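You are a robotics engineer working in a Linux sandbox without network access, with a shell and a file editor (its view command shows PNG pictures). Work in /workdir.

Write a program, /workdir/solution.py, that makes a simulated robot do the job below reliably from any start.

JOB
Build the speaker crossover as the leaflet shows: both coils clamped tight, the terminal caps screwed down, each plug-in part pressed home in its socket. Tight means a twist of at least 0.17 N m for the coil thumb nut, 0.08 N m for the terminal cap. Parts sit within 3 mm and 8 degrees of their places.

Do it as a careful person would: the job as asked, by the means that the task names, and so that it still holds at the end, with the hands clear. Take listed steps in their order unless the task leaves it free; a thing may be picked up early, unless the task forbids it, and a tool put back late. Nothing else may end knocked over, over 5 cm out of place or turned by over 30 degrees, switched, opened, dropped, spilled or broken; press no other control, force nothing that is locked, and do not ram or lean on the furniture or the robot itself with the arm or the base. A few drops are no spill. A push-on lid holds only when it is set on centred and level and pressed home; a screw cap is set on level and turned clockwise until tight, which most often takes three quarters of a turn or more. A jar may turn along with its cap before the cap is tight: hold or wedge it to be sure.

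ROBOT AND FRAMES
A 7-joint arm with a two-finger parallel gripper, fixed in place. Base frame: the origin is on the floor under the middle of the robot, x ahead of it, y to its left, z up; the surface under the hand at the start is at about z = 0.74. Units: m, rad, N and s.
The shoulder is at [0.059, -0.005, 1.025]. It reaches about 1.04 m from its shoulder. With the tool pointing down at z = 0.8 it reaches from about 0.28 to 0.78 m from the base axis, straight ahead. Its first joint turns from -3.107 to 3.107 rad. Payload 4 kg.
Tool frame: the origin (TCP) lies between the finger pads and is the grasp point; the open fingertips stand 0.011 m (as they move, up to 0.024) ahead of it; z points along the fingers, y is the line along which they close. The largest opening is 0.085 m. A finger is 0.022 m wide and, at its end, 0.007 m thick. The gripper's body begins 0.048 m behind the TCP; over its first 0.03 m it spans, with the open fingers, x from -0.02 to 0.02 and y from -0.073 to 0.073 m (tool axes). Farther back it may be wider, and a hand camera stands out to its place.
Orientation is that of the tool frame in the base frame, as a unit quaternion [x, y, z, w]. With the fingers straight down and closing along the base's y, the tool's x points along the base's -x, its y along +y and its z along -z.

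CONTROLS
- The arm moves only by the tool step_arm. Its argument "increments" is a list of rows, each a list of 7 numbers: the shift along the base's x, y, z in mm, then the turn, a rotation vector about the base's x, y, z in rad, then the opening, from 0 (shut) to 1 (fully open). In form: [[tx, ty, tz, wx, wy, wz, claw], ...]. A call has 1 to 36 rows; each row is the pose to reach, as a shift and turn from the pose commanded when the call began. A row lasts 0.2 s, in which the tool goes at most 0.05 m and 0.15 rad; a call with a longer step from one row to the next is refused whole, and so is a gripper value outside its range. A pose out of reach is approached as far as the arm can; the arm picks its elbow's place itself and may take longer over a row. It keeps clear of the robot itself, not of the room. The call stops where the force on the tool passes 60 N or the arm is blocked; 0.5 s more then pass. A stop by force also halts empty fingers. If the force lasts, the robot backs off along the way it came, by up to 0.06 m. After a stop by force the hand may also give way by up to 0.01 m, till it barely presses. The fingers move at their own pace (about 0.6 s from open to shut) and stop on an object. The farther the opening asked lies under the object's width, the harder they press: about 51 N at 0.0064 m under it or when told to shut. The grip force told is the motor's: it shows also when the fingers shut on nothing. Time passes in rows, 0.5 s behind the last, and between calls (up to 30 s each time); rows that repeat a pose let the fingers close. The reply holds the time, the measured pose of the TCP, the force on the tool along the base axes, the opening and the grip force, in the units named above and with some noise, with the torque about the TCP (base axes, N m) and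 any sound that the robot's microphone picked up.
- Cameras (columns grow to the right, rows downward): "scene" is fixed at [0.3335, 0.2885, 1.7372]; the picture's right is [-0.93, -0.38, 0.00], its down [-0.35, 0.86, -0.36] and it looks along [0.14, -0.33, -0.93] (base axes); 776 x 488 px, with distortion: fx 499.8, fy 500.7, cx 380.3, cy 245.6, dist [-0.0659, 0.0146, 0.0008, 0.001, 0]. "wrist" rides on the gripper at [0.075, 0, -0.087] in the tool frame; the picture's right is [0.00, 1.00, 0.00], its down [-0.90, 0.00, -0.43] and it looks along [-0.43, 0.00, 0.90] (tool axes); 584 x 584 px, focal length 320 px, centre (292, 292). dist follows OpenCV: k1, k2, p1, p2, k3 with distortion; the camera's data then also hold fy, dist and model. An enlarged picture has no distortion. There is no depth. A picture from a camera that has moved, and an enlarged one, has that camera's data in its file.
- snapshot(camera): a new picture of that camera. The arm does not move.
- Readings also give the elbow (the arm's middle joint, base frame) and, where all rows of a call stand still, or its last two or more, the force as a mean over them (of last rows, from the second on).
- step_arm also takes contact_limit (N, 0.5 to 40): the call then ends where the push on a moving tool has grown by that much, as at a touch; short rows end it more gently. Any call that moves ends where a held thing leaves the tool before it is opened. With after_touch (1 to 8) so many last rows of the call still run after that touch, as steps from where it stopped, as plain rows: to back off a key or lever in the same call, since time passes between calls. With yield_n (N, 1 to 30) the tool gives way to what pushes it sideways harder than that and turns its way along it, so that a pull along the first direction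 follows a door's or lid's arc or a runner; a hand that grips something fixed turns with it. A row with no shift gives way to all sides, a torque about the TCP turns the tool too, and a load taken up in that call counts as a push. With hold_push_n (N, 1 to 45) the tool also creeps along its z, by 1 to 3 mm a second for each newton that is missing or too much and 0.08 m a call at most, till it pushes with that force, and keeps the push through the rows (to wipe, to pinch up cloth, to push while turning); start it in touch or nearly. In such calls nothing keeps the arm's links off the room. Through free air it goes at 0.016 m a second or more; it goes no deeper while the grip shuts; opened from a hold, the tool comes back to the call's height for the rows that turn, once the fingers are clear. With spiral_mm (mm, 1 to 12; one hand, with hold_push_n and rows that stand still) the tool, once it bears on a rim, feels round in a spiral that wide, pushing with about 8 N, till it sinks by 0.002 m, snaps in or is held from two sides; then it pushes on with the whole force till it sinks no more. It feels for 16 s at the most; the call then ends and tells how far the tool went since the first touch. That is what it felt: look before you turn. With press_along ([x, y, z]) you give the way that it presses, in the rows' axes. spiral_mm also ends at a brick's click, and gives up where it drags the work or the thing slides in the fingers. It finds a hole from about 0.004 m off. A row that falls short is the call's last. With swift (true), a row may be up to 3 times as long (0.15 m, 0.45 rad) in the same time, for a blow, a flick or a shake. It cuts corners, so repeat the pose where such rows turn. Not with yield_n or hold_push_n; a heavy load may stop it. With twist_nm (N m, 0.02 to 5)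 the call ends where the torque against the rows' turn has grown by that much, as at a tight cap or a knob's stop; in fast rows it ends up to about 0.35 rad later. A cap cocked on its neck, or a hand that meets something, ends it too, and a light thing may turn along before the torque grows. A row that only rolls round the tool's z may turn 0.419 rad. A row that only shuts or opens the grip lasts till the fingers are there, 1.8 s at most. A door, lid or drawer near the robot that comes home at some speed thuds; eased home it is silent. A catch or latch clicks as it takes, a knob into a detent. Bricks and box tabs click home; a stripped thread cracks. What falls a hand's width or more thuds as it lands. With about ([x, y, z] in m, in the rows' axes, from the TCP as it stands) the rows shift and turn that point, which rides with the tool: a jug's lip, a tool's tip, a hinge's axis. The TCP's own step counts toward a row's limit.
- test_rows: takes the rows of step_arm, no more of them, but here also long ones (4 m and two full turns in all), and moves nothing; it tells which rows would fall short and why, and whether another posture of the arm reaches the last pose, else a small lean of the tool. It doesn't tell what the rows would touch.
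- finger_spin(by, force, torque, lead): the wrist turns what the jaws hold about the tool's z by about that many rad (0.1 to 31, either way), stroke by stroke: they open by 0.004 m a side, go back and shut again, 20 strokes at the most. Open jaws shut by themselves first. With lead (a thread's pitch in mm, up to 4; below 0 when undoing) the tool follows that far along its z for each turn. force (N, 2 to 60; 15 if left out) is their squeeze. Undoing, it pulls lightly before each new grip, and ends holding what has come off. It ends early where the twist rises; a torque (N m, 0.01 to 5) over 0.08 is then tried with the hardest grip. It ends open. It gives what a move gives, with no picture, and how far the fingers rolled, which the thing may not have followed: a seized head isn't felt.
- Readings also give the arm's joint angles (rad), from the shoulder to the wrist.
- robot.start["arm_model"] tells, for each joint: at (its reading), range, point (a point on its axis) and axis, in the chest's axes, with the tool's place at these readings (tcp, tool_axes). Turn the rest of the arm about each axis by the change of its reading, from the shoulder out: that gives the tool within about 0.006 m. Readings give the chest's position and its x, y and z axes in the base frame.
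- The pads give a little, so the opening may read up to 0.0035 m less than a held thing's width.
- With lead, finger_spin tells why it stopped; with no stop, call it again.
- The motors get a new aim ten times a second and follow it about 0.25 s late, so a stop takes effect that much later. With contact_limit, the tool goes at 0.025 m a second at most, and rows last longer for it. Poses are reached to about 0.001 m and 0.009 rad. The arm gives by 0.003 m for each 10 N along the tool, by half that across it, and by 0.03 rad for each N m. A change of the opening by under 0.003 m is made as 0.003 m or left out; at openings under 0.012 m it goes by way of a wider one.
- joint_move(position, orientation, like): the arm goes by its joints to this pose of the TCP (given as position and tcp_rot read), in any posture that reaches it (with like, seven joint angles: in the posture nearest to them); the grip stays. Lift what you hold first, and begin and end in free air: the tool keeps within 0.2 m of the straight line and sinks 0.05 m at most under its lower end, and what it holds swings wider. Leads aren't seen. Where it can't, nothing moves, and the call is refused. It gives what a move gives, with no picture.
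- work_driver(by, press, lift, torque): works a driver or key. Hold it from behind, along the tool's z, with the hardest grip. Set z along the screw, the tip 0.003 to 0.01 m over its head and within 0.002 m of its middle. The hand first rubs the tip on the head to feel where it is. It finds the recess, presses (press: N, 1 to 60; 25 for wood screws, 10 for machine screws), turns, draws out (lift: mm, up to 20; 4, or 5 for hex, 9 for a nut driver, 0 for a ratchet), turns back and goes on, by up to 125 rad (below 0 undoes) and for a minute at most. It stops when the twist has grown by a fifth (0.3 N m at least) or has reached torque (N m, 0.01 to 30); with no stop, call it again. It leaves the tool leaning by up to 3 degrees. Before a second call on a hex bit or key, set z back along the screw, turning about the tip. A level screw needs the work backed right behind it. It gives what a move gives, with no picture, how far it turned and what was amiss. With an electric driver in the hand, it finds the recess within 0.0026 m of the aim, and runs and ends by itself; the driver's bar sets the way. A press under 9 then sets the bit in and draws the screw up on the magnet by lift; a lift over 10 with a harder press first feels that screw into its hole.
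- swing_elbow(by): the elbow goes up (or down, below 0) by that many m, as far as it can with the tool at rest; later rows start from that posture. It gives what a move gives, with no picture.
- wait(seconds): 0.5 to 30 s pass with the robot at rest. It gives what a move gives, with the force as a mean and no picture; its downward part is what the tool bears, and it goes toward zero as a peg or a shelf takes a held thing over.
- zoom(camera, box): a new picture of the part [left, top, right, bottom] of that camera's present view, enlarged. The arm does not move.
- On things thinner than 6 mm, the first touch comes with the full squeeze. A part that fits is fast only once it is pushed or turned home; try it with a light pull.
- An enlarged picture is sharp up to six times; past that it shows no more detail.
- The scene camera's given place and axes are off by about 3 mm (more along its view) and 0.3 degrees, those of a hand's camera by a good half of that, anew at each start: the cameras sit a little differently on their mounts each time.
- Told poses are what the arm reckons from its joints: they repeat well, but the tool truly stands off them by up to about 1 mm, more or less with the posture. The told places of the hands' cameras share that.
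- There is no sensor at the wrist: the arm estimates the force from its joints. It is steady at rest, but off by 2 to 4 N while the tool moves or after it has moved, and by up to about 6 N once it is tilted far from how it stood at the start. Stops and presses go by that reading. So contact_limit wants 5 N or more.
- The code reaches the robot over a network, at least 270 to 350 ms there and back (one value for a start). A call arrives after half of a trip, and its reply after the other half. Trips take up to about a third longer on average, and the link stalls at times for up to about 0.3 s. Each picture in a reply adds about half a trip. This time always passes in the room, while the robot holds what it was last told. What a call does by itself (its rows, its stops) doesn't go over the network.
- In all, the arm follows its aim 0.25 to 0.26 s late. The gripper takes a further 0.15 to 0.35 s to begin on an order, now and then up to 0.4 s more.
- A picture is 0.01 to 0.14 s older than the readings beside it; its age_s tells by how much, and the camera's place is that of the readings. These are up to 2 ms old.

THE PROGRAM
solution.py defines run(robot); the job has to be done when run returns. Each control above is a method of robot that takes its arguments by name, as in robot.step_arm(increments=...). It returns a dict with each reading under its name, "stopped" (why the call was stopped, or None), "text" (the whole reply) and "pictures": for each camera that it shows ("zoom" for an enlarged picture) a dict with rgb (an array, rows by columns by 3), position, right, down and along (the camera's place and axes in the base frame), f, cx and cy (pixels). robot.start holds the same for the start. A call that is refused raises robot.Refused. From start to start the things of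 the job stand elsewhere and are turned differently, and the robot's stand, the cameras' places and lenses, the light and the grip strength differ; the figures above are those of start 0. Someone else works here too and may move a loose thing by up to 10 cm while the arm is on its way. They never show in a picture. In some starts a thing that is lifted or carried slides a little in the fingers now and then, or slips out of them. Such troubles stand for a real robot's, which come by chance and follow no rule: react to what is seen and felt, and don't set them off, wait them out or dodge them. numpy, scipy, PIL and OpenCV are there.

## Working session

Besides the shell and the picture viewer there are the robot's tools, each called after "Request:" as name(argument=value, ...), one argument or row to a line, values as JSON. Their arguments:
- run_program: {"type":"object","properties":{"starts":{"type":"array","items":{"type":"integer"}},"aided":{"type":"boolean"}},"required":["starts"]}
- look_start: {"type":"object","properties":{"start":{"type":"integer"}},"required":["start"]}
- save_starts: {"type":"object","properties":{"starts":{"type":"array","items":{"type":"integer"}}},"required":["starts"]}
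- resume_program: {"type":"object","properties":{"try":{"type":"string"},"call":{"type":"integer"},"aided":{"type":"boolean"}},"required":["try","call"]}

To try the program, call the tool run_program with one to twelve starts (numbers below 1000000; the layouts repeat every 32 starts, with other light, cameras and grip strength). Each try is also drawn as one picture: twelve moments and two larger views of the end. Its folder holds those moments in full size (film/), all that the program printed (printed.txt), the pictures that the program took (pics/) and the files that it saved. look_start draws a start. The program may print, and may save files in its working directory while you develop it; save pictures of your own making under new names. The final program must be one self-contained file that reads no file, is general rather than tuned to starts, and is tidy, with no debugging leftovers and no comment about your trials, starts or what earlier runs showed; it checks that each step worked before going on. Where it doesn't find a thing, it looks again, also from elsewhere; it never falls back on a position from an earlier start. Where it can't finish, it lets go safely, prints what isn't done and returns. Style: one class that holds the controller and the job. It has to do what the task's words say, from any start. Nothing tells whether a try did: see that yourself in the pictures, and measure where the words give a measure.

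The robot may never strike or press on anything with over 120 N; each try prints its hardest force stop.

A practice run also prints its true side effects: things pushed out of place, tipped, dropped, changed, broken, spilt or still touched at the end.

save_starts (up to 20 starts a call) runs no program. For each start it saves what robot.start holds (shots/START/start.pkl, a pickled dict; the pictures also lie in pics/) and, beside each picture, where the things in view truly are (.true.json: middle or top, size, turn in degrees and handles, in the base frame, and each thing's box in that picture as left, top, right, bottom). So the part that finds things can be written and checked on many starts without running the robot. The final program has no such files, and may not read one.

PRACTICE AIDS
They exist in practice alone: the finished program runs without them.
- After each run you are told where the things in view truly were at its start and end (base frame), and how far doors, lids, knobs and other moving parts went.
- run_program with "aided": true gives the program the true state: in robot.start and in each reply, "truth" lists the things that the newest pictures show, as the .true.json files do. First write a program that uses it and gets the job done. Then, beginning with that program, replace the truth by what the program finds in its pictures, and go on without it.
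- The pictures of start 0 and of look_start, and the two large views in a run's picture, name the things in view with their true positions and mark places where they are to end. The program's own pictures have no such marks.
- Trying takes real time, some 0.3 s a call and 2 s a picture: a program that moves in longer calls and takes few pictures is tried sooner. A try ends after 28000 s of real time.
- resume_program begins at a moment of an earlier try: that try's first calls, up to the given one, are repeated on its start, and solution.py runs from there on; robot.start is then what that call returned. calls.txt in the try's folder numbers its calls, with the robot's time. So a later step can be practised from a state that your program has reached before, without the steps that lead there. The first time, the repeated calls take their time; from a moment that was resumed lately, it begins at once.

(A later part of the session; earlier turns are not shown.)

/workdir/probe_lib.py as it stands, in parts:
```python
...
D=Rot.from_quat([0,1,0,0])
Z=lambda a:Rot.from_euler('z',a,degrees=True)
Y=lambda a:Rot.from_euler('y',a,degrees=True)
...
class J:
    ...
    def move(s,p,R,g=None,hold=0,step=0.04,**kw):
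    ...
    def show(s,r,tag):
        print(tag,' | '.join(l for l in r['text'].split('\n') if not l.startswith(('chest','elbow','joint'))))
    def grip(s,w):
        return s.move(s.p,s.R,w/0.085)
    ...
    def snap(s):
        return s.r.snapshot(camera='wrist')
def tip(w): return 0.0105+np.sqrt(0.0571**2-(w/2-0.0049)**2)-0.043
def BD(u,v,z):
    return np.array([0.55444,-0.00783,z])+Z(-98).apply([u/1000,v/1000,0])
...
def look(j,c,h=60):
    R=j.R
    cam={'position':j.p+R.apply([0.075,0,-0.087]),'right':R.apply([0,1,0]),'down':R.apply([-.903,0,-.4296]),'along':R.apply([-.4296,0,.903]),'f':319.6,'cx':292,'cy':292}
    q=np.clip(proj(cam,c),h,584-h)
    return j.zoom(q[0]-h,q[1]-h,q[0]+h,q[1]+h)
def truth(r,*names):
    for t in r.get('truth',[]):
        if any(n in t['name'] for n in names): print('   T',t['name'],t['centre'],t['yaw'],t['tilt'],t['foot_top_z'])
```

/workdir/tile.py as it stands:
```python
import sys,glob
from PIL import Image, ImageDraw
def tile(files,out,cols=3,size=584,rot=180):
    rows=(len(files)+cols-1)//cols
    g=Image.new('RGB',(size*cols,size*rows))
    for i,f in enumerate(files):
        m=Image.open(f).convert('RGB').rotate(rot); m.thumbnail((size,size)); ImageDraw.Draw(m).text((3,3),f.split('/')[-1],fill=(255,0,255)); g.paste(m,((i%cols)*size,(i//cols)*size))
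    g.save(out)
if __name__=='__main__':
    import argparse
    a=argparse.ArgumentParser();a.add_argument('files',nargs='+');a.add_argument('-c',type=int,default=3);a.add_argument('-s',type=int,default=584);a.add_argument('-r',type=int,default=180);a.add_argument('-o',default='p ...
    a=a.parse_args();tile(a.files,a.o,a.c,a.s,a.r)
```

View /workdir/pics/a.png

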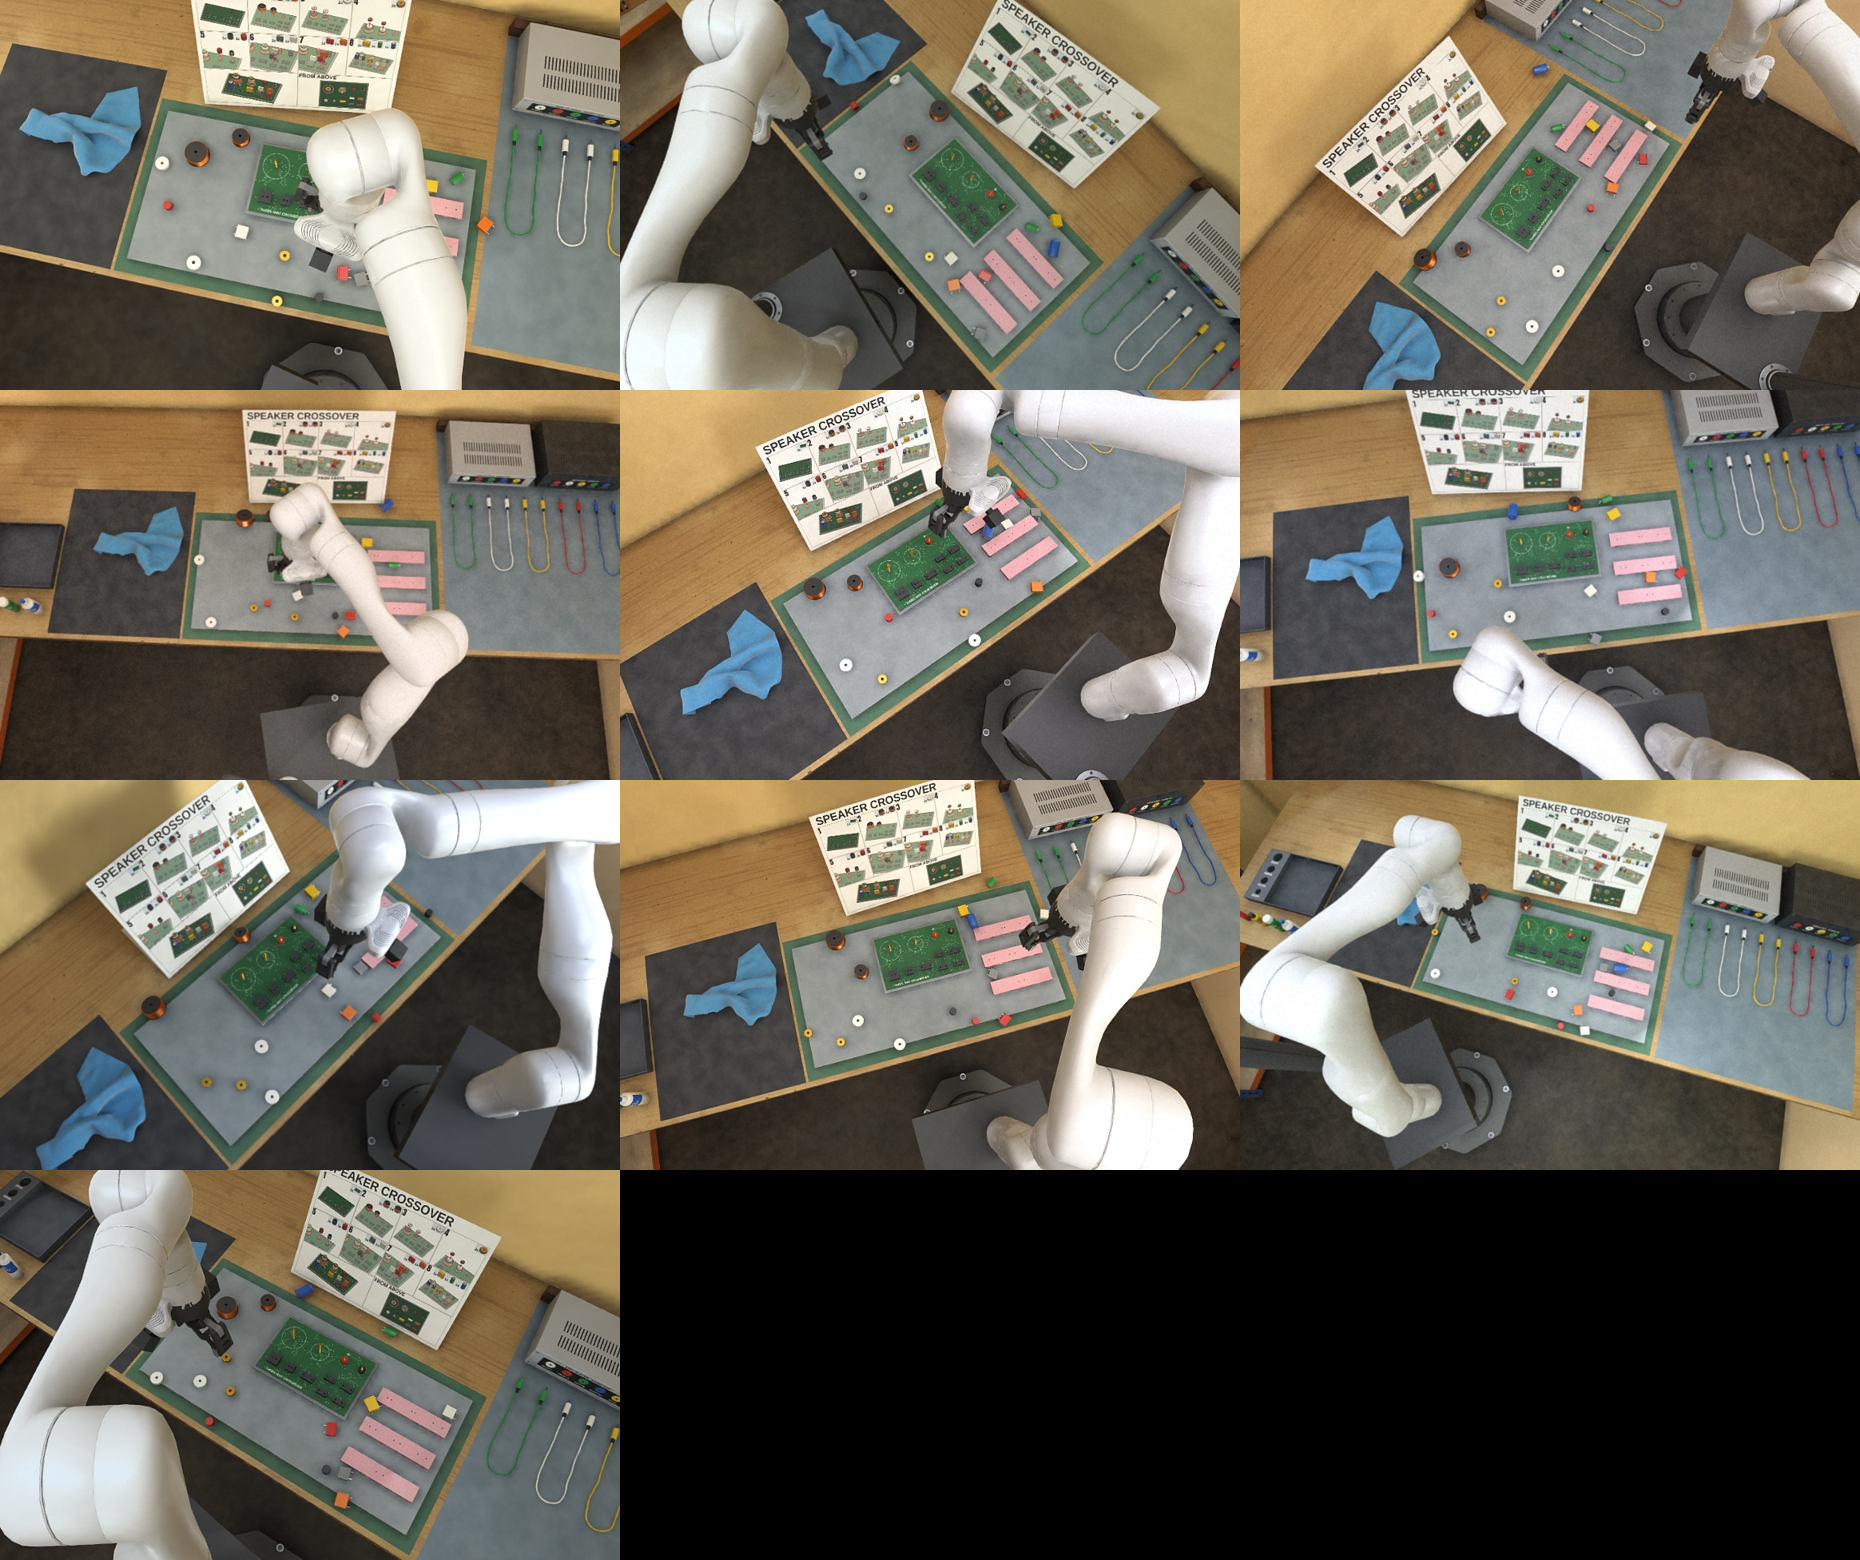

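```bash
cd /workdir
cat probe_lib.py > solution.py; cat >> solution.py <<'EOF'
def run(robot):
    j=J(robot)
    a=-9; pin=Z(a).apply([1,0,0]); c=np.array([0.604,-0.188,0.7565]); top=c-pin*0.0165
    R=Z(a)*Y(-55)*Z(180)*D
    w=0.031
    corner=top+pin*0.010; corner[2]=0.749+0.001
    p=corner-R.apply([-0.011,0,tip(w)])
    j.move([0.55,-0.18,0.92],Z(90)*D,(w+0.012)/0.085)
    j.move([0.55,-0.18,0.92],Z(171)*D)
    r=j.move(p+[0,0,0.06],R); print(r['joint angles'])
    j.move(p,R,hold=1,step=0.02); truth(look(j,c,90),'film')
    j.grip(w-0.0064); truth(look(j,c,90),'film')
    tipl=R.inv().apply(c+pin*0.0165-p)
    j.move(p+[0,0,0.10],R)
    r=j.move([0.56,-0.05,0.90],Z(a)*Y(-45)*Z(90)*D); print(r['joint angles'])
    R2=Z(-8)*Y(-35)*D
    q=BD(2,-40,0.770)-R2.apply(tipl)
    r=j.move(q+[0,0,0.04],R2); print(r['joint angles'])
    r=j.move(q+[0,0,0.004],R2,hold=1); truth(look(j,BD(2,-40,0.78),70),'film')
    r=j.move(q+[0,0,-0.012],R2,step=0.002,contact_limit=7); print('depth',r['position'][2]-q[2]); truth(look(j,BD(2,-40,0.78),70),'film')
    r=j.move(q+[0,0,-0.012],R2,step=0.001,contact_limit=15); print('depth',r['position'][2]-q[2]); truth(look(j,BD(2,-40,0.78),70),'film')
    j.grip(w+0.006); j.move(j.p-R2.apply([0,0,0.04]),R2); truth(look(j,BD(2,-40,0.78),70),'film')
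    R3=Z(-8)*D
    q=BD(2,-40,0.795+tip(0))
    r=j.move(q+[0,0,0.03],R3,0.0); print(r['joint angles'])
    j.move(q+[0,0,0.012],R3,hold=1)
    for lim in (8,15,15,15):
        r=j.move(q+[0,0,-0.014],R3,step=0.001,contact_limit=lim); print('top',r['position'][2]-tip(0)); truth(j.snap(),'film')
    r=j.move(q+[0,0,0.04],R3); truth(look(j,BD(2,-40,0.78),70),'film')
EOF
```

```text
(no output)
```

Request:
run_program(
  starts=[0],
  aided=true,
)

```text
start 0: the program ran to its end; ended at 52 s after 31 calls; force stops 0; side effects: none; picture: runs/010_start0/film.png
truly, at the start (base frame, m): large copper coil middle [0.635, 0.247, 0.762], turned 157.0 degrees; coil clamp disc middle [0.572, 0.323, 0.753], turned 9.0 degrees; small copper coil middle [0.701, 0.129, 0.757], turned 11.0 degrees; coil clamp disc middle [0.365, 0.123, 0.753], turned -20.0 degrees; coil thumb nut middle [0.422, 0.158, 0.755], turned 3.0 degrees; coil thumb nut middle [0.432, 0.276, 0.755], turned 4.0 degrees; terminal cap middle [0.395, -0.113, 0.758], turned -135.0 degrees; terminal cap middle [0.543, 0.217, 0.758], turned 73.0 degrees; bass capacitor middle [0.703, -0.096, 0.753], turned -16.0 degrees; midrange capacitor middle [0.66, -0.217, 0.749], turned 9.0 degrees; film capacitor middle [0.604, -0.188, 0.756], turned -99.0 degrees; cement resistor middle [0.389, -0.367, 0.745], turned -118.0 degrees; cement resistor middle [0.316, -0.161, 0.754], turned 3.0 degrees; speaker relay middle [0.338, -0.28, 0.758], turned -121.0 degrees; speaker fuse middle [0.483, -0.324, 0.754], turned 65.0 degrees; grey job board middle [0.5, 0.0, 0.749], turned -98.0 degrees
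truly, at the end (base frame, m): large copper coil middle [0.635, 0.247, 0.762], turned 157.0 degrees; coil clamp disc middle [0.572, 0.323, 0.753], turned 9.0 degrees; small copper coil middle [0.701, 0.129, 0.757], turned 11.0 degrees; coil clamp disc middle [0.365, 0.123, 0.753], turned -20.0 degrees; coil thumb nut middle [0.422, 0.158, 0.755], turned 3.0 degrees; coil thumb nut middle [0.432, 0.276, 0.755], turned 4.0 degrees; terminal cap middle [0.395, -0.113, 0.758], turned -135.0 degrees; terminal cap middle [0.543, 0.217, 0.758], turned 73.0 degrees; bass capacitor middle [0.703, -0.096, 0.753], turned -16.0 degrees; midrange capacitor middle [0.66, -0.217, 0.749], turned 9.0 degrees; film capacitor middle [0.515, -0.004, 0.783], turned 82.0 degrees; cement resistor middle [0.389, -0.367, 0.745], turned -118.0 degrees; cement resistor middle [0.316, -0.161, 0.754], turned 3.0 degrees; speaker relay middle [0.338, -0.28, 0.758], turned -121.0 degrees; speaker fuse middle [0.483, -0.324, 0.754], turned 65.0 degrees; crossover board middle [0.555, -0.008, 0.777], turned -98.0 degrees
  T film capacitor [0.515, -0.004, 0.783] 82.0 0 [0.767, 0.8]
move time: 35.3 | position: [0.5141, -0.0044, 0.8484] | tcp_rot: [0.068, 0.998, 0.001, -0.003] | wrist_force: [0.1, 0.7, 0.4] | wrist_torque: [-0.19, -0.05, 0.05] | width: 0.0 | gripper_force: 41.2
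[-0.689, 0.977, -1.241, 1.737, -2.152, -1.206, -0.97]
move time: 36.6 | position: [0.514, -0.0043, 0.8303] | tcp_rot: [0.069, 0.998, 0.0, -0.002] | wrist_force: [1.1, 0.5, 1.3] | wrist_torque: [-0.09, -0.04, 0.12] | width: 0.0 | gripper_force: 41.6
move time: 40.0 | position: [0.5146, -0.0041, 0.8237] | tcp_rot: [0.069, 0.998, 0.0, -0.001] | wrist_force: [1.7, 0.9, 1.2] | wrist_torque: [-0.12, 0.13, 0.06] | width: 0.0 | gripper_force: 41.1 | stopped in row 13: the force on the tool changed by as much as was asked; the commanded pose now lies on the row's line, as far along as the tool got
top 0.799310633682559
   T film capacitor [0.515, -0.004, 0.783] 82.0 0 [0.767, 0.8]
move time: 43.1 | position: [0.515, -0.0042, 0.8237] | tcp_rot: [0.069, 0.998, 0.0, -0.001] | wrist_force: [2.5, 1.0, 0.3] | wrist_torque: [-0.11, 0.35, -0.05] | width: 0.0 | gripper_force: 41.5 | stopped in row 9: the force on the tool changed by as much as was asked; the commanded pose now lies on the row's line, as far along as the tool got
top 0.799310633682559
   T film capacitor [0.515, -0.004, 0.783] 82.0 1 [0.767, 0.8]
move time: 46.5 | position: [0.5147, -0.0042, 0.8237] | tcp_rot: [0.069, 0.998, -0.001, 0.001] | wrist_force: [1.8, 0.7, 0.1] | wrist_torque: [-0.18, 0.12, -0.11] | width: 0.0 | gripper_force: 41.2 | stopped in row 10: the force on the tool changed by as much as was asked; the commanded pose now lies on the row's line, as far along as the tool got
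top 0.799310633682559
   T film capacitor [0.515, -0.004, 0.783] 82.0 1 [0.767, 0.8]
move time: 49.9 | position: [0.5143, -0.0044, 0.8237] | tcp_rot: [0.068, 0.998, -0.002, 0.003] | wrist_force: [2.3, 0.6, -0.5] | wrist_torque: [-0.13, 0.4, -0.01] | width: 0.0 | gripper_force: 40.4 | stopped in row 10: the force on the tool changed by as much as was asked; the commanded pose now lies on the row's line, as far along as the tool got
top 0.799310633682559
   T film capacitor [0.515, -0.004, 0.783] 82.0 0 [0.767, 0.8]
move time: 51.5 | position: [0.5138, -0.0039, 0.8596] | tcp_rot: [0.069, 0.998, 0.0, -0.001] | wrist_force: [1.5, 0.9, 0.8] | wrist_torque: [-0.13, 0.16, 0.03] | width: 0.0 | gripper_force: 41.1
   T film capacitor [0.515, -0.004, 0.783] 82.0 0 [0.767, 0.8]
```

```bash
cd /workdir; cat > pr.sh <<'EOF'
#!/bin/bash
d=${1:-$(ls -d runs/* | tail -1)}
cat $d/printed.txt | sed 's/tcp_rot: //;s/position: //;s/wrist_//g;s/gripper_//;s/the force on the tool changed.*got/TOUCH/' | cut -c1-${W:-240}
EOF
chmod +x pr.sh; ./pr.sh;  d=$(ls -d runs/* | tail -1); python3 tile.py $(ls $d/pics/*zoom.png | head -15) -c 4 -s 440
```

```text
move time: 3.1 | [0.5497, -0.1799, 0.9199] | [0.708, -0.706, -0.001, 0.001] | force: [1.3, 0.7, 1.1] | torque: [-0.2, 0.06, -0.01] | width: 0.0436 | force: 0.1
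move time: 6.2 | [0.55, -0.1796, 0.9201] | [0.997, -0.078, 0.002, -0.001] | force: [0.4, 0.0, 0.0] | torque: [-0.15, -0.17, -0.05] | width: 0.0436 | force: 0.2
move time: 9.2 | [0.5843, -0.1849, 0.832] | [0.884, -0.069, 0.461, 0.037] | force: [-1.9, -1.8, 0.1] | torque: [0.25, -0.36, 0.13] | width: 0.0436 | force: 0.1
[-0.799, 0.845, -0.419, 2.306, 0.127, -0.852, 0.374]
move time: 11.1 | [0.5847, -0.1846, 0.7724] | [0.884, -0.069, 0.461, 0.037] | force: [-1.4, -2.6, -0.7] | torque: [0.39, -0.38, 0.2] | width: 0.0436 | force: 0.1
   T film capacitor [0.604, -0.188, 0.756] -99.0 90 [0.749, 0.764]
move time: 13.1 | [0.5847, -0.1846, 0.7726] | [0.884, -0.07, 0.461, 0.037] | force: [-1.3, -2.7, -0.6] | mean force: [-1.28, -2.56, -0.61] | torque: [0.39, -0.36, 0.21] | width: 0.0308 | force: 39.5
   T film capacitor [0.604, -0.188, 0.756] -99.0 90 [0.749, 0.764]
move time: 15.1 | [0.5842, -0.1848, 0.8727] | [0.884, -0.07, 0.46, 0.037] | force: [-1.1, -0.6, 0.7] | torque: [0.32, -0.29, -0.11] | width: 0.0308 | force: 40.0
move time: 18.4 | [0.5594, -0.0492, 0.8995] | [-0.602, 0.702, -0.291, 0.248] | force: [-1.4, -0.1, -1.2] | torque: [0.26, -0.45, -0.21] | width: 0.0308 | force: 39.8
[-0.709, 0.595, -0.887, 2.332, -0.845, -0.66, -0.667]
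move time: 21.7 | [0.4987, -0.0016, 0.8457] | [0.068, 0.951, -0.022, 0.3] | force: [0.0, -2.0, 0.4] | torque: [0.5, 0.01, 0.06] | width: 0.0308 | force: 39.9
[-0.709, 0.848, -1.192, 2.409, -1.134, -0.983, -2.056]
move time: 23.1 | [0.4985, -0.0011, 0.8101] | [0.067, 0.951, -0.022, 0.301] | force: [-0.3, -1.1, 0.2] | torque: [0.33, -0.11, -0.04] | width: 0.0308 | force: 39.7
   T film capacitor [0.514, -0.004, 0.789] 82.0 0 [0.773, 0.806]
move time: 25.6 | [0.4989, -0.0022, 0.8065] | [0.066, 0.951, -0.022, 0.302] | force: [-1.0, -0.5, 3.4] | torque: [0.23, -0.26, -0.05] | width: 0.0308 | force: 39.6 | stopped in row 6: TOUCH
depth 0.0004712202746933736
   T film capacitor [0.514, -0.005, 0.786] 82.0 0 [0.769, 0.802]
move time: 29.5 | [0.4989, -0.0016, 0.8041] | [0.066, 0.951, -0.021, 0.303] | force: [0.9, -0.8, 1.7] | torque: [0.17, -0.21, -0.15] | width: 0.0308 | force: 39.5 | stopped in row 12: TOUCH
depth -0.0019287797253065841
   T film capacitor [0.515, -0.004, 0.783] 82.0 0 [0.767, 0.8]
move time: 31.3 | [0.4984, -0.0015, 0.8038] | [0.066, 0.951, -0.021, 0.303] | force: [0.4, -0.6, 0.1] | mean force: [0.53, -0.76, 0.59] | torque: [0.24, -0.1, -0.14] | width: 0.0368 | force: 0.1
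move time: 32.6 | [0.4756, 0.0022, 0.8367] | [0.065, 0.951, -0.023, 0.301] | force: [0.1, -0.9, -0.3] | torque: [0.28, -0.2, -0.24] | width: 0.0368 | force: 0.1
   T film capacitor [0.515, -0.004, 0.783] 82.0 0 [0.767, 0.8]
move time: 35.3 | [0.5141, -0.0044, 0.8484] | [0.068, 0.998, 0.001, -0.003] | force: [0.1, 0.7, 0.4] | torque: [-0.19, -0.05, 0.05] | width: 0.0 | force: 41.2
[-0.689, 0.977, -1.241, 1.737, -2.152, -1.206, -0.97]
move time: 36.6 | [0.514, -0.0043, 0.8303] | [0.069, 0.998, 0.0, -0.002] | force: [1.1, 0.5, 1.3] | torque: [-0.09, -0.04, 0.12] | width: 0.0 | force: 41.6
move time: 40.0 | [0.5146, -0.0041, 0.8237] | [0.069, 0.998, 0.0, -0.001] | force: [1.7, 0.9, 1.2] | torque: [-0.12, 0.13, 0.06] | width: 0.0 | force: 41.1 | stopped in row 13: TOUCH
top 0.799310633682559
   T film capacitor [0.515, -0.004, 0.783] 82.0 0 [0.767, 0.8]
move time: 43.1 | [0.515, -0.0042, 0.8237] | [0.069, 0.998, 0.0, -0.001] | force: [2.5, 1.0, 0.3] | torque: [-0.11, 0.35, -0.05] | width: 0.0 | force: 41.5 | stopped in row 9: TOUCH
top 0.799310633682559
   T film capacitor [0.515, -0.004, 0.783] 82.0 1 [0.767, 0.8]
move time: 46.5 | [0.5147, -0.0042, 0.8237] | [0.069, 0.998, -0.001, 0.001] | force: [1.8, 0.7, 0.1] | torque: [-0.18, 0.12, -0.11] | width: 0.0 | force: 41.2 | stopped in row 10: TOUCH
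top 0.799310633682559
   T film capacitor [0.515, -0.004, 0.783] 82.0 1 [0.767, 0.8]
move time: 49.9 | [0.5143, -0.0044, 0.8237] | [0.068, 0.998, -0.002, 0.003] | force: [2.3, 0.6, -0.5] | torque: [-0.13, 0.4, -0.01] | width: 0.0 | force: 40.4 | stopped in row 10: TOUCH
top 0.799310633682559
   T film capacitor [0.515, -0.004, 0.783] 82.0 0 [0.767, 0.8]
move time: 51.5 | [0.5138, -0.0039, 0.8596] | [0.069, 0.998, 0.0, -0.001] | force: [1.5, 0.9, 0.8] | torque: [-0.13, 0.16, 0.03] | width: 0.0 | force: 41.1
   T film capacitor [0.515, -0.004, 0.783] 82.0 0 [0.767, 0.8]
```

View /workdir/pics/a.png

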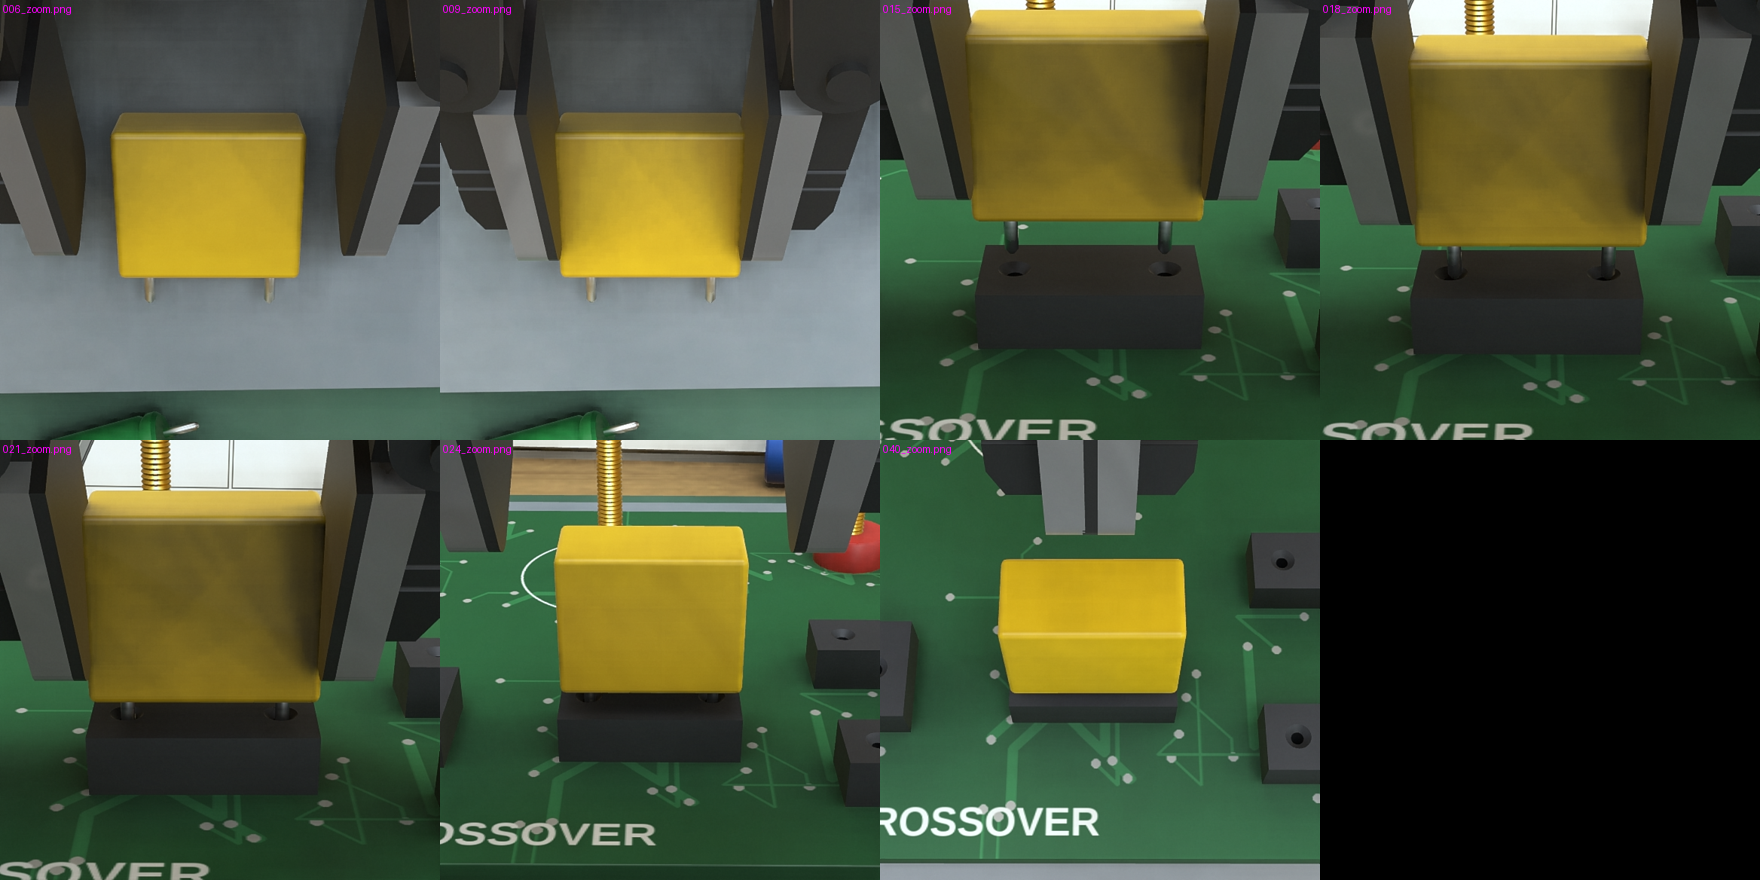

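```bash
cd /workdir; cat runs/010_start0/calls.txt | tr '\n' ';'; cat probe_lib.py > solution.py; cat >> solution.py <<'EOF'
def run(robot):
    j=J(robot); j.g=robot.start['width']/0.085
    if j.g>0.2: j.g=(0.031-0.0064)/0.085
    p0=j.p.copy()
    if j.g>0.2:
        for lim in (20,25,30,35,40):
            r=j.move(p0+[0,0,-0.02],j.R,step=0.001,contact_limit=lim); print(lim,'z',r['position'][2]); truth(look(j,BD(2,-40,0.78),70),'film')
    else:
        for k in range(2):
            r=robot.step_arm(increments=[[0,0,0,0,0,0,0]]*12,hold_push_n=45); j.show(r,'push'); truth(j.snap(),'film')
        j.p=np.array(r['position'])
        j.move(j.p+[0,0,0.03],j.R);truth(look(j,BD(2,-40,0.78),70),'film')
EOF
```

```text
1 3.1 s step_arm;2 6.2 s step_arm;3 9.2 s step_arm;4 11.1 s step_arm;5 11.5 s zoom;6 13.1 s step_arm;7 13.5 s zoom;8 15.1 s step_arm;9 18.4 s step_arm;10 21.7 s step_arm;11 23.1 s step_arm;12 23.5 s zoom;13 25.6 s step_arm;14 26.0 s zoom;15 29.5 s step_arm;16 29.9 s zoom;17 31.3 s step_arm;18 32.6 s step_arm;19 33.0 s zoom;20 35.3 s step_arm;21 36.6 s step_arm;22 40.0 s step_arm;23 40.3 s snapshot;24 43.1 s step_arm;25 43.5 s snapshot;26 46.5 s step_arm;27 46.9 s snapshot;28 49.9 s step_arm;29 50.2 s snapshot;30 51.5 s step_arm;31 51.9 s zoom;
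```

Request:
resume_program(
  try="010_start0",
  call=15,
  aided=true,
)

```text
start 0: the program ran to its end; ended at 49 s after 10 calls; force stops 0; side effects: cross film is still touched; picture: runs/011_start0/film.png
truly, at the start (base frame, m): large copper coil middle [0.635, 0.247, 0.762], turned 157.0 degrees; coil clamp disc middle [0.572, 0.323, 0.753], turned 9.0 degrees; small copper coil middle [0.701, 0.129, 0.757], turned 11.0 degrees; coil clamp disc middle [0.365, 0.123, 0.753], turned -20.0 degrees; coil thumb nut middle [0.422, 0.158, 0.755], turned 3.0 degrees; coil thumb nut middle [0.432, 0.276, 0.755], turned 4.0 degrees; terminal cap middle [0.395, -0.113, 0.758], turned -135.0 degrees; terminal cap middle [0.543, 0.217, 0.758], turned 73.0 degrees; bass capacitor middle [0.703, -0.096, 0.753], turned -16.0 degrees; midrange capacitor middle [0.66, -0.217, 0.749], turned 9.0 degrees; film capacitor middle [0.604, -0.188, 0.756], turned -99.0 degrees; cement resistor middle [0.389, -0.367, 0.745], turned -118.0 degrees; cement resistor middle [0.316, -0.161, 0.754], turned 3.0 degrees; speaker relay middle [0.338, -0.28, 0.758], turned -121.0 degrees; speaker fuse middle [0.483, -0.324, 0.754], turned 65.0 degrees; grey job board middle [0.5, 0.0, 0.749], turned -98.0 degrees
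truly, at the end (base frame, m): large copper coil middle [0.635, 0.247, 0.762], turned 157.0 degrees; coil clamp disc middle [0.572, 0.323, 0.753], turned 9.0 degrees; small copper coil middle [0.701, 0.129, 0.757], turned 11.0 degrees; coil clamp disc middle [0.365, 0.123, 0.753], turned -20.0 degrees; coil thumb nut middle [0.422, 0.158, 0.755], turned 3.0 degrees; coil thumb nut middle [0.432, 0.276, 0.755], turned 4.0 degrees; terminal cap middle [0.395, -0.113, 0.758], turned -135.0 degrees; terminal cap middle [0.543, 0.217, 0.758], turned 73.0 degrees; bass capacitor middle [0.703, -0.096, 0.753], turned -16.0 degrees; midrange capacitor middle [0.66, -0.217, 0.749], turned 9.0 degrees; film capacitor middle [0.515, -0.004, 0.778], turned 82.0 degrees; cement resistor middle [0.389, -0.367, 0.745], turned -118.0 degrees; cement resistor middle [0.316, -0.161, 0.754], turned 3.0 degrees; speaker fuse middle [0.483, -0.324, 0.754], turned 65.0 degrees; grey job board middle [0.5, 0.0, 0.749], turned -98.0 degrees; crossover board middle [0.555, -0.008, 0.777], turned -98.0 degrees
move time: 32.8 | position: [0.4988, -0.0014, 0.8038] | tcp_rot: [0.066, 0.95, -0.021, 0.305] | wrist_force: [0.7, -1.4, 2.3] | wrist_torque: [0.28, -0.21, -0.19] | width: 0.0308 | gripper_force: 40.3 | stopped in row 12: the force on the tool changed by as much as was asked; the commanded pose now lies on the row's line, as far along as the tool got
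20 z 0.8038
   T film capacitor [0.514, -0.004, 0.783] 82.0 1 [0.767, 0.8]
move time: 37.5 | position: [0.4991, -0.0014, 0.799] | tcp_rot: [0.065, 0.95, -0.022, 0.304] | wrist_force: [2.0, -0.7, 2.1] | wrist_torque: [0.28, -0.12, 0.1] | width: 0.0308 | gripper_force: 39.7 | heard: snap | stopped in row 17: the force on the tool changed by as much as was asked; the commanded pose now lies on the row's line, as far along as the tool got
25 z 0.799
   T film capacitor [0.515, -0.004, 0.779] 82.0 0 [0.762, 0.795]
move time: 42.0 | position: [0.4991, -0.0014, 0.7988] | tcp_rot: [0.064, 0.95, -0.021, 0.306] | wrist_force: [0.3, -1.0, 1.6] | wrist_torque: [0.13, -0.05, 0.04] | width: 0.0308 | gripper_force: 39.2 | stopped in row 15: the force on the tool changed by as much as was asked; the commanded pose now lies on the row's line, as far along as the tool got
30 z 0.7988
   T film capacitor [0.515, -0.004, 0.779] 82.0 0 [0.762, 0.795]
move time: 46.4 | position: [0.499, -0.0014, 0.7984] | tcp_rot: [0.064, 0.948, -0.021, 0.312] | wrist_force: [-6.1, -2.2, 33.1] | wrist_torque: [0.18, -0.3, 0.0] | width: 0.0308 | gripper_force: 39.4
35 z 0.7984
   T film capacitor [0.515, -0.004, 0.778] 82.0 0 [0.762, 0.795]
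move time: 48.0 | position: [0.499, -0.0014, 0.7984] | tcp_rot: [0.064, 0.947, -0.021, 0.313] | wrist_force: [-5.7, -2.3, 32.6] | mean force: [-5.88, -2.37, 32.74] | wrist_torque: [0.26, -0.36, 0.09] | width: 0.0308 | gripper_force: 39.9
40 z 0.7984
   T film capacitor [0.515, -0.004, 0.778] 82.0 0 [0.762, 0.795]
```

Request:
resume_program(
  try="010_start0",
  call=22,
  aided=true,
)

```text
start 0: the program ran to its end; ended at 49 s after 6 calls; force stops 0; side effects: none; picture: runs/012_start0/film.png
truly, at the start (base frame, m): large copper coil middle [0.635, 0.247, 0.762], turned 157.0 degrees; coil clamp disc middle [0.572, 0.323, 0.753], turned 9.0 degrees; small copper coil middle [0.701, 0.129, 0.757], turned 11.0 degrees; coil clamp disc middle [0.365, 0.123, 0.753], turned -20.0 degrees; coil thumb nut middle [0.422, 0.158, 0.755], turned 3.0 degrees; coil thumb nut middle [0.432, 0.276, 0.755], turned 4.0 degrees; terminal cap middle [0.395, -0.113, 0.758], turned -135.0 degrees; terminal cap middle [0.543, 0.217, 0.758], turned 73.0 degrees; bass capacitor middle [0.703, -0.096, 0.753], turned -16.0 degrees; midrange capacitor middle [0.66, -0.217, 0.749], turned 9.0 degrees; film capacitor middle [0.604, -0.188, 0.756], turned -99.0 degrees; cement resistor middle [0.389, -0.367, 0.745], turned -118.0 degrees; cement resistor middle [0.316, -0.161, 0.754], turned 3.0 degrees; speaker relay middle [0.338, -0.28, 0.758], turned -121.0 degrees; speaker fuse middle [0.483, -0.324, 0.754], turned 65.0 degrees; grey job board middle [0.5, 0.0, 0.749], turned -98.0 degrees
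truly, at the end (base frame, m): large copper coil middle [0.635, 0.247, 0.762], turned 157.0 degrees; coil clamp disc middle [0.572, 0.323, 0.753], turned 9.0 degrees; small copper coil middle [0.701, 0.129, 0.757], turned 11.0 degrees; coil clamp disc middle [0.365, 0.123, 0.753], turned -20.0 degrees; coil thumb nut middle [0.422, 0.158, 0.755], turned 3.0 degrees; coil thumb nut middle [0.432, 0.276, 0.755], turned 4.0 degrees; terminal cap middle [0.395, -0.113, 0.758], turned -135.0 degrees; terminal cap middle [0.543, 0.217, 0.758], turned 73.0 degrees; bass capacitor middle [0.703, -0.096, 0.753], turned -16.0 degrees; midrange capacitor middle [0.66, -0.217, 0.749], turned 9.0 degrees; film capacitor middle [0.515, -0.004, 0.778], turned 82.0 degrees; cement resistor middle [0.389, -0.367, 0.745], turned -118.0 degrees; cement resistor middle [0.316, -0.161, 0.754], turned 3.0 degrees; speaker relay middle [0.338, -0.28, 0.758], turned -121.0 degrees; speaker fuse middle [0.483, -0.324, 0.754], turned 65.0 degrees; crossover board middle [0.555, -0.007, 0.777], turned -98.0 degrees
push time: 43.2 | position: [0.5146, -0.0039, 0.8185] | tcp_rot: [0.068, 0.998, -0.003, 0.002] | wrist_force: [-7.6, -0.9, 44.9] | mean force: [-6.26, -0.67, 37.31] | wrist_torque: [-0.15, 0.53, 0.21] | width: 0.0 | gripper_force: 41.2 | heard: snap
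   T film capacitor [0.515, -0.004, 0.778] 82.0 0 [0.762, 0.795]
push time: 47.1 | position: [0.5147, -0.0038, 0.8185] | tcp_rot: [0.068, 0.998, -0.003, 0.002] | wrist_force: [-7.3, -0.8, 44.8] | mean force: [-7.53, -0.84, 44.81] | wrist_torque: [-0.15, 0.54, 0.2] | width: 0.0 | gripper_force: 40.5
   T film capacitor [0.515, -0.004, 0.778] 82.0 0 [0.762, 0.795]
move time: 48.7 | position: [0.5142, -0.0041, 0.8277] | tcp_rot: [0.069, 0.998, 0.0, -0.001] | wrist_force: [1.3, 0.6, 0.2] | wrist_torque: [-0.26, 0.27, -0.07] | width: 0.0 | gripper_force: 40.5
   T film capacitor [0.515, -0.004, 0.778] 82.0 0 [0.762, 0.795]
```

```bash
cd /workdir
cat probe_lib.py > solution.py; cat >> solution.py <<'EOF'
def run(robot):
    j=J(robot)
    r=robot.test_rows(increments=[[0,0,0,0,0,1.5,1],[0,0,0,0,0,3,1]]); print(r)
    r=robot.test_rows(increments=[[0,0,0,0,0,-1.5,1],[0,0,0,0,0,-3,1]]); print(r)
    r=robot.test_rows(increments=[[300,0,-200,0,0,0,1],[450,0,-200,0,0,0,1]]); print(r)
    t=time.time();r=robot.joint_move(position=[0.5,0,0.95],orientation=list((Z(180)*D).as_quat()),like=[0,0.5,0,1.6,0,1.0,0]); print(time.time()-t,r['text'])
    j.p=np.array(r['position']);j.R=Rot.from_quat(r['tcp_rot'])
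    R=Z(82)*D
    j.move(BD(0,-110,0.82),R,0); j.move(BD(0,-100,0.752+tip(0)),R)
    r=j.move(BD(0,-80,0.752+tip(0)),R,step=0.002,contact_limit=20)
    j.move(BD(0,-110,0.90),R,0.5)
    r=j.snap(); print([t for t in r['truth'] if 'board' in t['name']])
    # midrange capacitor: pick and lay down
    c=np.array([0.6635,-0.2165,0]); R=Z(99+90)*D
    j.move([*c[:2],0.88],R,0.4); r=look(j,[*c[:2],0.75],60); truth(r,'mid')
    R=Z(99)*D
    j.move([*c[:2],0.88],R,0.4)
    j.move([*c[:2],0.742+tip(.018)],R,step=0.02); j.grip(0.0116); j.move([*c[:2],0.88],R); truth(look(j,j.p-[0,0,0.017],60),'mid')
    j.move([0.42,0.0,0.88],R); j.move([0.42,0.0,0.755+tip(0.018)],R); j.move([0.42,0.0,0.745+tip(0.018)],R,step=0.001,contact_limit=6)
    j.grip(0.026); j.move(j.p+[0,0,0.06],R); truth(look(j,[0.42,0,0.758],60),'mid'); robot.wait(seconds=5); truth(look(j,[0.42,0,0.758],60),'mid')
    j.move([0.58,0,1.05],Z(-8)*Y(-30)*D,1.0); r=j.snap(); print([t for t in r['truth'] if 'leaf' in t['name']])
EOF
```

```text
(no output)
```

Request:
run_program(
  starts=[0],
  aided=true,
)

```text
start 0: the program ran to its end; ended at 53 s after 26 calls; force stops 0; side effects: none; picture: runs/013_start0/film.png
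truly, at the start (base frame, m): large copper coil middle [0.635, 0.247, 0.762], turned 157.0 degrees; coil clamp disc middle [0.572, 0.323, 0.753], turned 9.0 degrees; small copper coil middle [0.701, 0.129, 0.757], turned 11.0 degrees; coil clamp disc middle [0.365, 0.123, 0.753], turned -20.0 degrees; coil thumb nut middle [0.422, 0.158, 0.755], turned 3.0 degrees; coil thumb nut middle [0.432, 0.276, 0.755], turned 4.0 degrees; terminal cap middle [0.395, -0.113, 0.758], turned -135.0 degrees; terminal cap middle [0.543, 0.217, 0.758], turned 73.0 degrees; bass capacitor middle [0.703, -0.096, 0.753], turned -16.0 degrees; midrange capacitor middle [0.66, -0.217, 0.749], turned 9.0 degrees; film capacitor middle [0.604, -0.188, 0.756], turned -99.0 degrees; cement resistor middle [0.389, -0.367, 0.745], turned -118.0 degrees; cement resistor middle [0.316, -0.161, 0.754], turned 3.0 degrees; speaker relay middle [0.338, -0.28, 0.758], turned -121.0 degrees; speaker fuse middle [0.483, -0.324, 0.754], turned 65.0 degrees; grey job board middle [0.5, 0.0, 0.749], turned -98.0 degrees
truly, at the end (base frame, m): large copper coil middle [0.635, 0.247, 0.762], turned 157.0 degrees; coil clamp disc middle [0.572, 0.323, 0.753], turned 9.0 degrees; small copper coil middle [0.701, 0.129, 0.757], turned 11.0 degrees; coil clamp disc middle [0.365, 0.123, 0.753], turned -20.0 degrees; coil thumb nut middle [0.422, 0.158, 0.755], turned 3.0 degrees; coil thumb nut middle [0.432, 0.276, 0.755], turned 4.0 degrees; terminal cap middle [0.395, -0.113, 0.758], turned -135.0 degrees; terminal cap middle [0.543, 0.217, 0.758], turned 73.0 degrees; bass capacitor middle [0.703, -0.096, 0.753], turned -16.0 degrees; midrange capacitor middle [0.423, 0.0, 0.758], turned 9.0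 degrees; film capacitor middle [0.604, -0.188, 0.756], turned -99.0 degrees; cement resistor middle [0.316, -0.161, 0.754], turned 3.0 degrees; crossover board middle [0.555, -0.008, 0.777], turned -98.0 degrees; grey job board middle [0.5, 0.0, 0.749], turned -98.0 degrees; crossover leaflet middle [0.828, -0.06, 0.873], turned -101.0 degrees
0344 | gripper_force: 0.1
   T midrange capacitor [0.66, -0.217, 0.749] 9.0 90 [0.736, 0.761]
move time: 26.6 | position: [0.6636, -0.2159, 0.8809] | tcp_rot: [0.762, -0.648, 0.002, 0.001] | wrist_force: [2.3, -1.4, 0.1] | wrist_torque: [0.34, 0.28, -0.07] | width: 0.0344 | gripper_force: 0.1
move time: 28.7 | position: [0.6642, -0.2158, 0.7722] | tcp_rot: [0.762, -0.648, 0.001, 0.001] | wrist_force: [0.9, 0.4, 8.5] | wrist_torque: [-0.1, 0.4, 0.18] | width: 0.0348 | gripper_force: 1.0
move time: 31.1 | position: [0.6615, -0.2179, 0.7729] | tcp_rot: [0.762, -0.648, -0.003, 0.004] | wrist_force: [-5.7, 0.5, 12.3] | mean force: [-3.59, 0.65, 11.46] | wrist_torque: [0.12, 0.58, 0.07] | width: 0.0172 | gripper_force: 29.8
move time: 32.6 | position: [0.664, -0.2158, 0.8793] | tcp_rot: [0.761, -0.649, 0.0, 0.004] | wrist_force: [1.6, 0.2, -0.6] | wrist_torque: [-0.08, 0.08, -0.13] | width: 0.0172 | gripper_force: 29.7
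   T midrange capacitor [0.664, -0.217, 0.857] 10.0 90 [0.844, 0.869]
move time: 36.0 | position: [0.4197, 0.0006, 0.88] | tcp_rot: [0.761, -0.648, 0.0, 0.002] | wrist_force: [1.0, 0.3, 0.3] | wrist_torque: [0.01, 0.0, 0.04] | width: 0.0172 | gripper_force: 29.6
move time: 37.4 | position: [0.4205, 0.0004, 0.7813] | tcp_rot: [0.761, -0.649, 0.0, 0.002] | wrist_force: [0.6, 1.0, 6.4] | wrist_torque: [-0.13, 0.27, 0.23] | width: 0.0176 | gripper_force: 31.0
move time: 39.1 | position: [0.4208, 0.0003, 0.7813] | tcp_rot: [0.761, -0.649, 0.0, 0.002] | wrist_force: [2.5, 0.2, 1.2] | wrist_torque: [-0.13, 0.32, 0.26] | width: 0.0176 | gripper_force: 30.5 | stopped in row 4: the force on the tool changed by as much as was asked; the commanded pose now lies on the row's line, as far along as the tool got
move time: 40.5 | position: [0.4208, 0.0004, 0.7813] | tcp_rot: [0.762, -0.648, 0.001, 0.003] | wrist_force: [2.7, 0.2, 0.7] | mean force: [2.74, 0.16, 0.87] | wrist_torque: [-0.08, 0.31, 0.26] | width: 0.0264 | gripper_force: 0.0
move time: 41.8 | position: [0.4196, -0.0002, 0.8412] | tcp_rot: [0.761, -0.649, 0.001, 0.002] | wrist_force: [1.3, -0.8, 0.6] | wrist_torque: [0.09, 0.06, -0.11] | width: 0.0264 | gripper_force: 0.0
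   T midrange capacitor [0.423, 0.0, 0.758] 9.0 90 [0.746, 0.77]
   T midrange capacitor [0.423, 0.0, 0.758] 9.0 90 [0.746, 0.77]
move time: 52.5 | position: [0.5798, -0.0002, 1.0497] | tcp_rot: [0.067, 0.964, -0.018, 0.257] | wrist_force: [-1.1, -0.6, 0.0] | wrist_torque: [0.04, -0.34, -0.2] | width: 0.0852 | gripper_force: 0.0
[]
```

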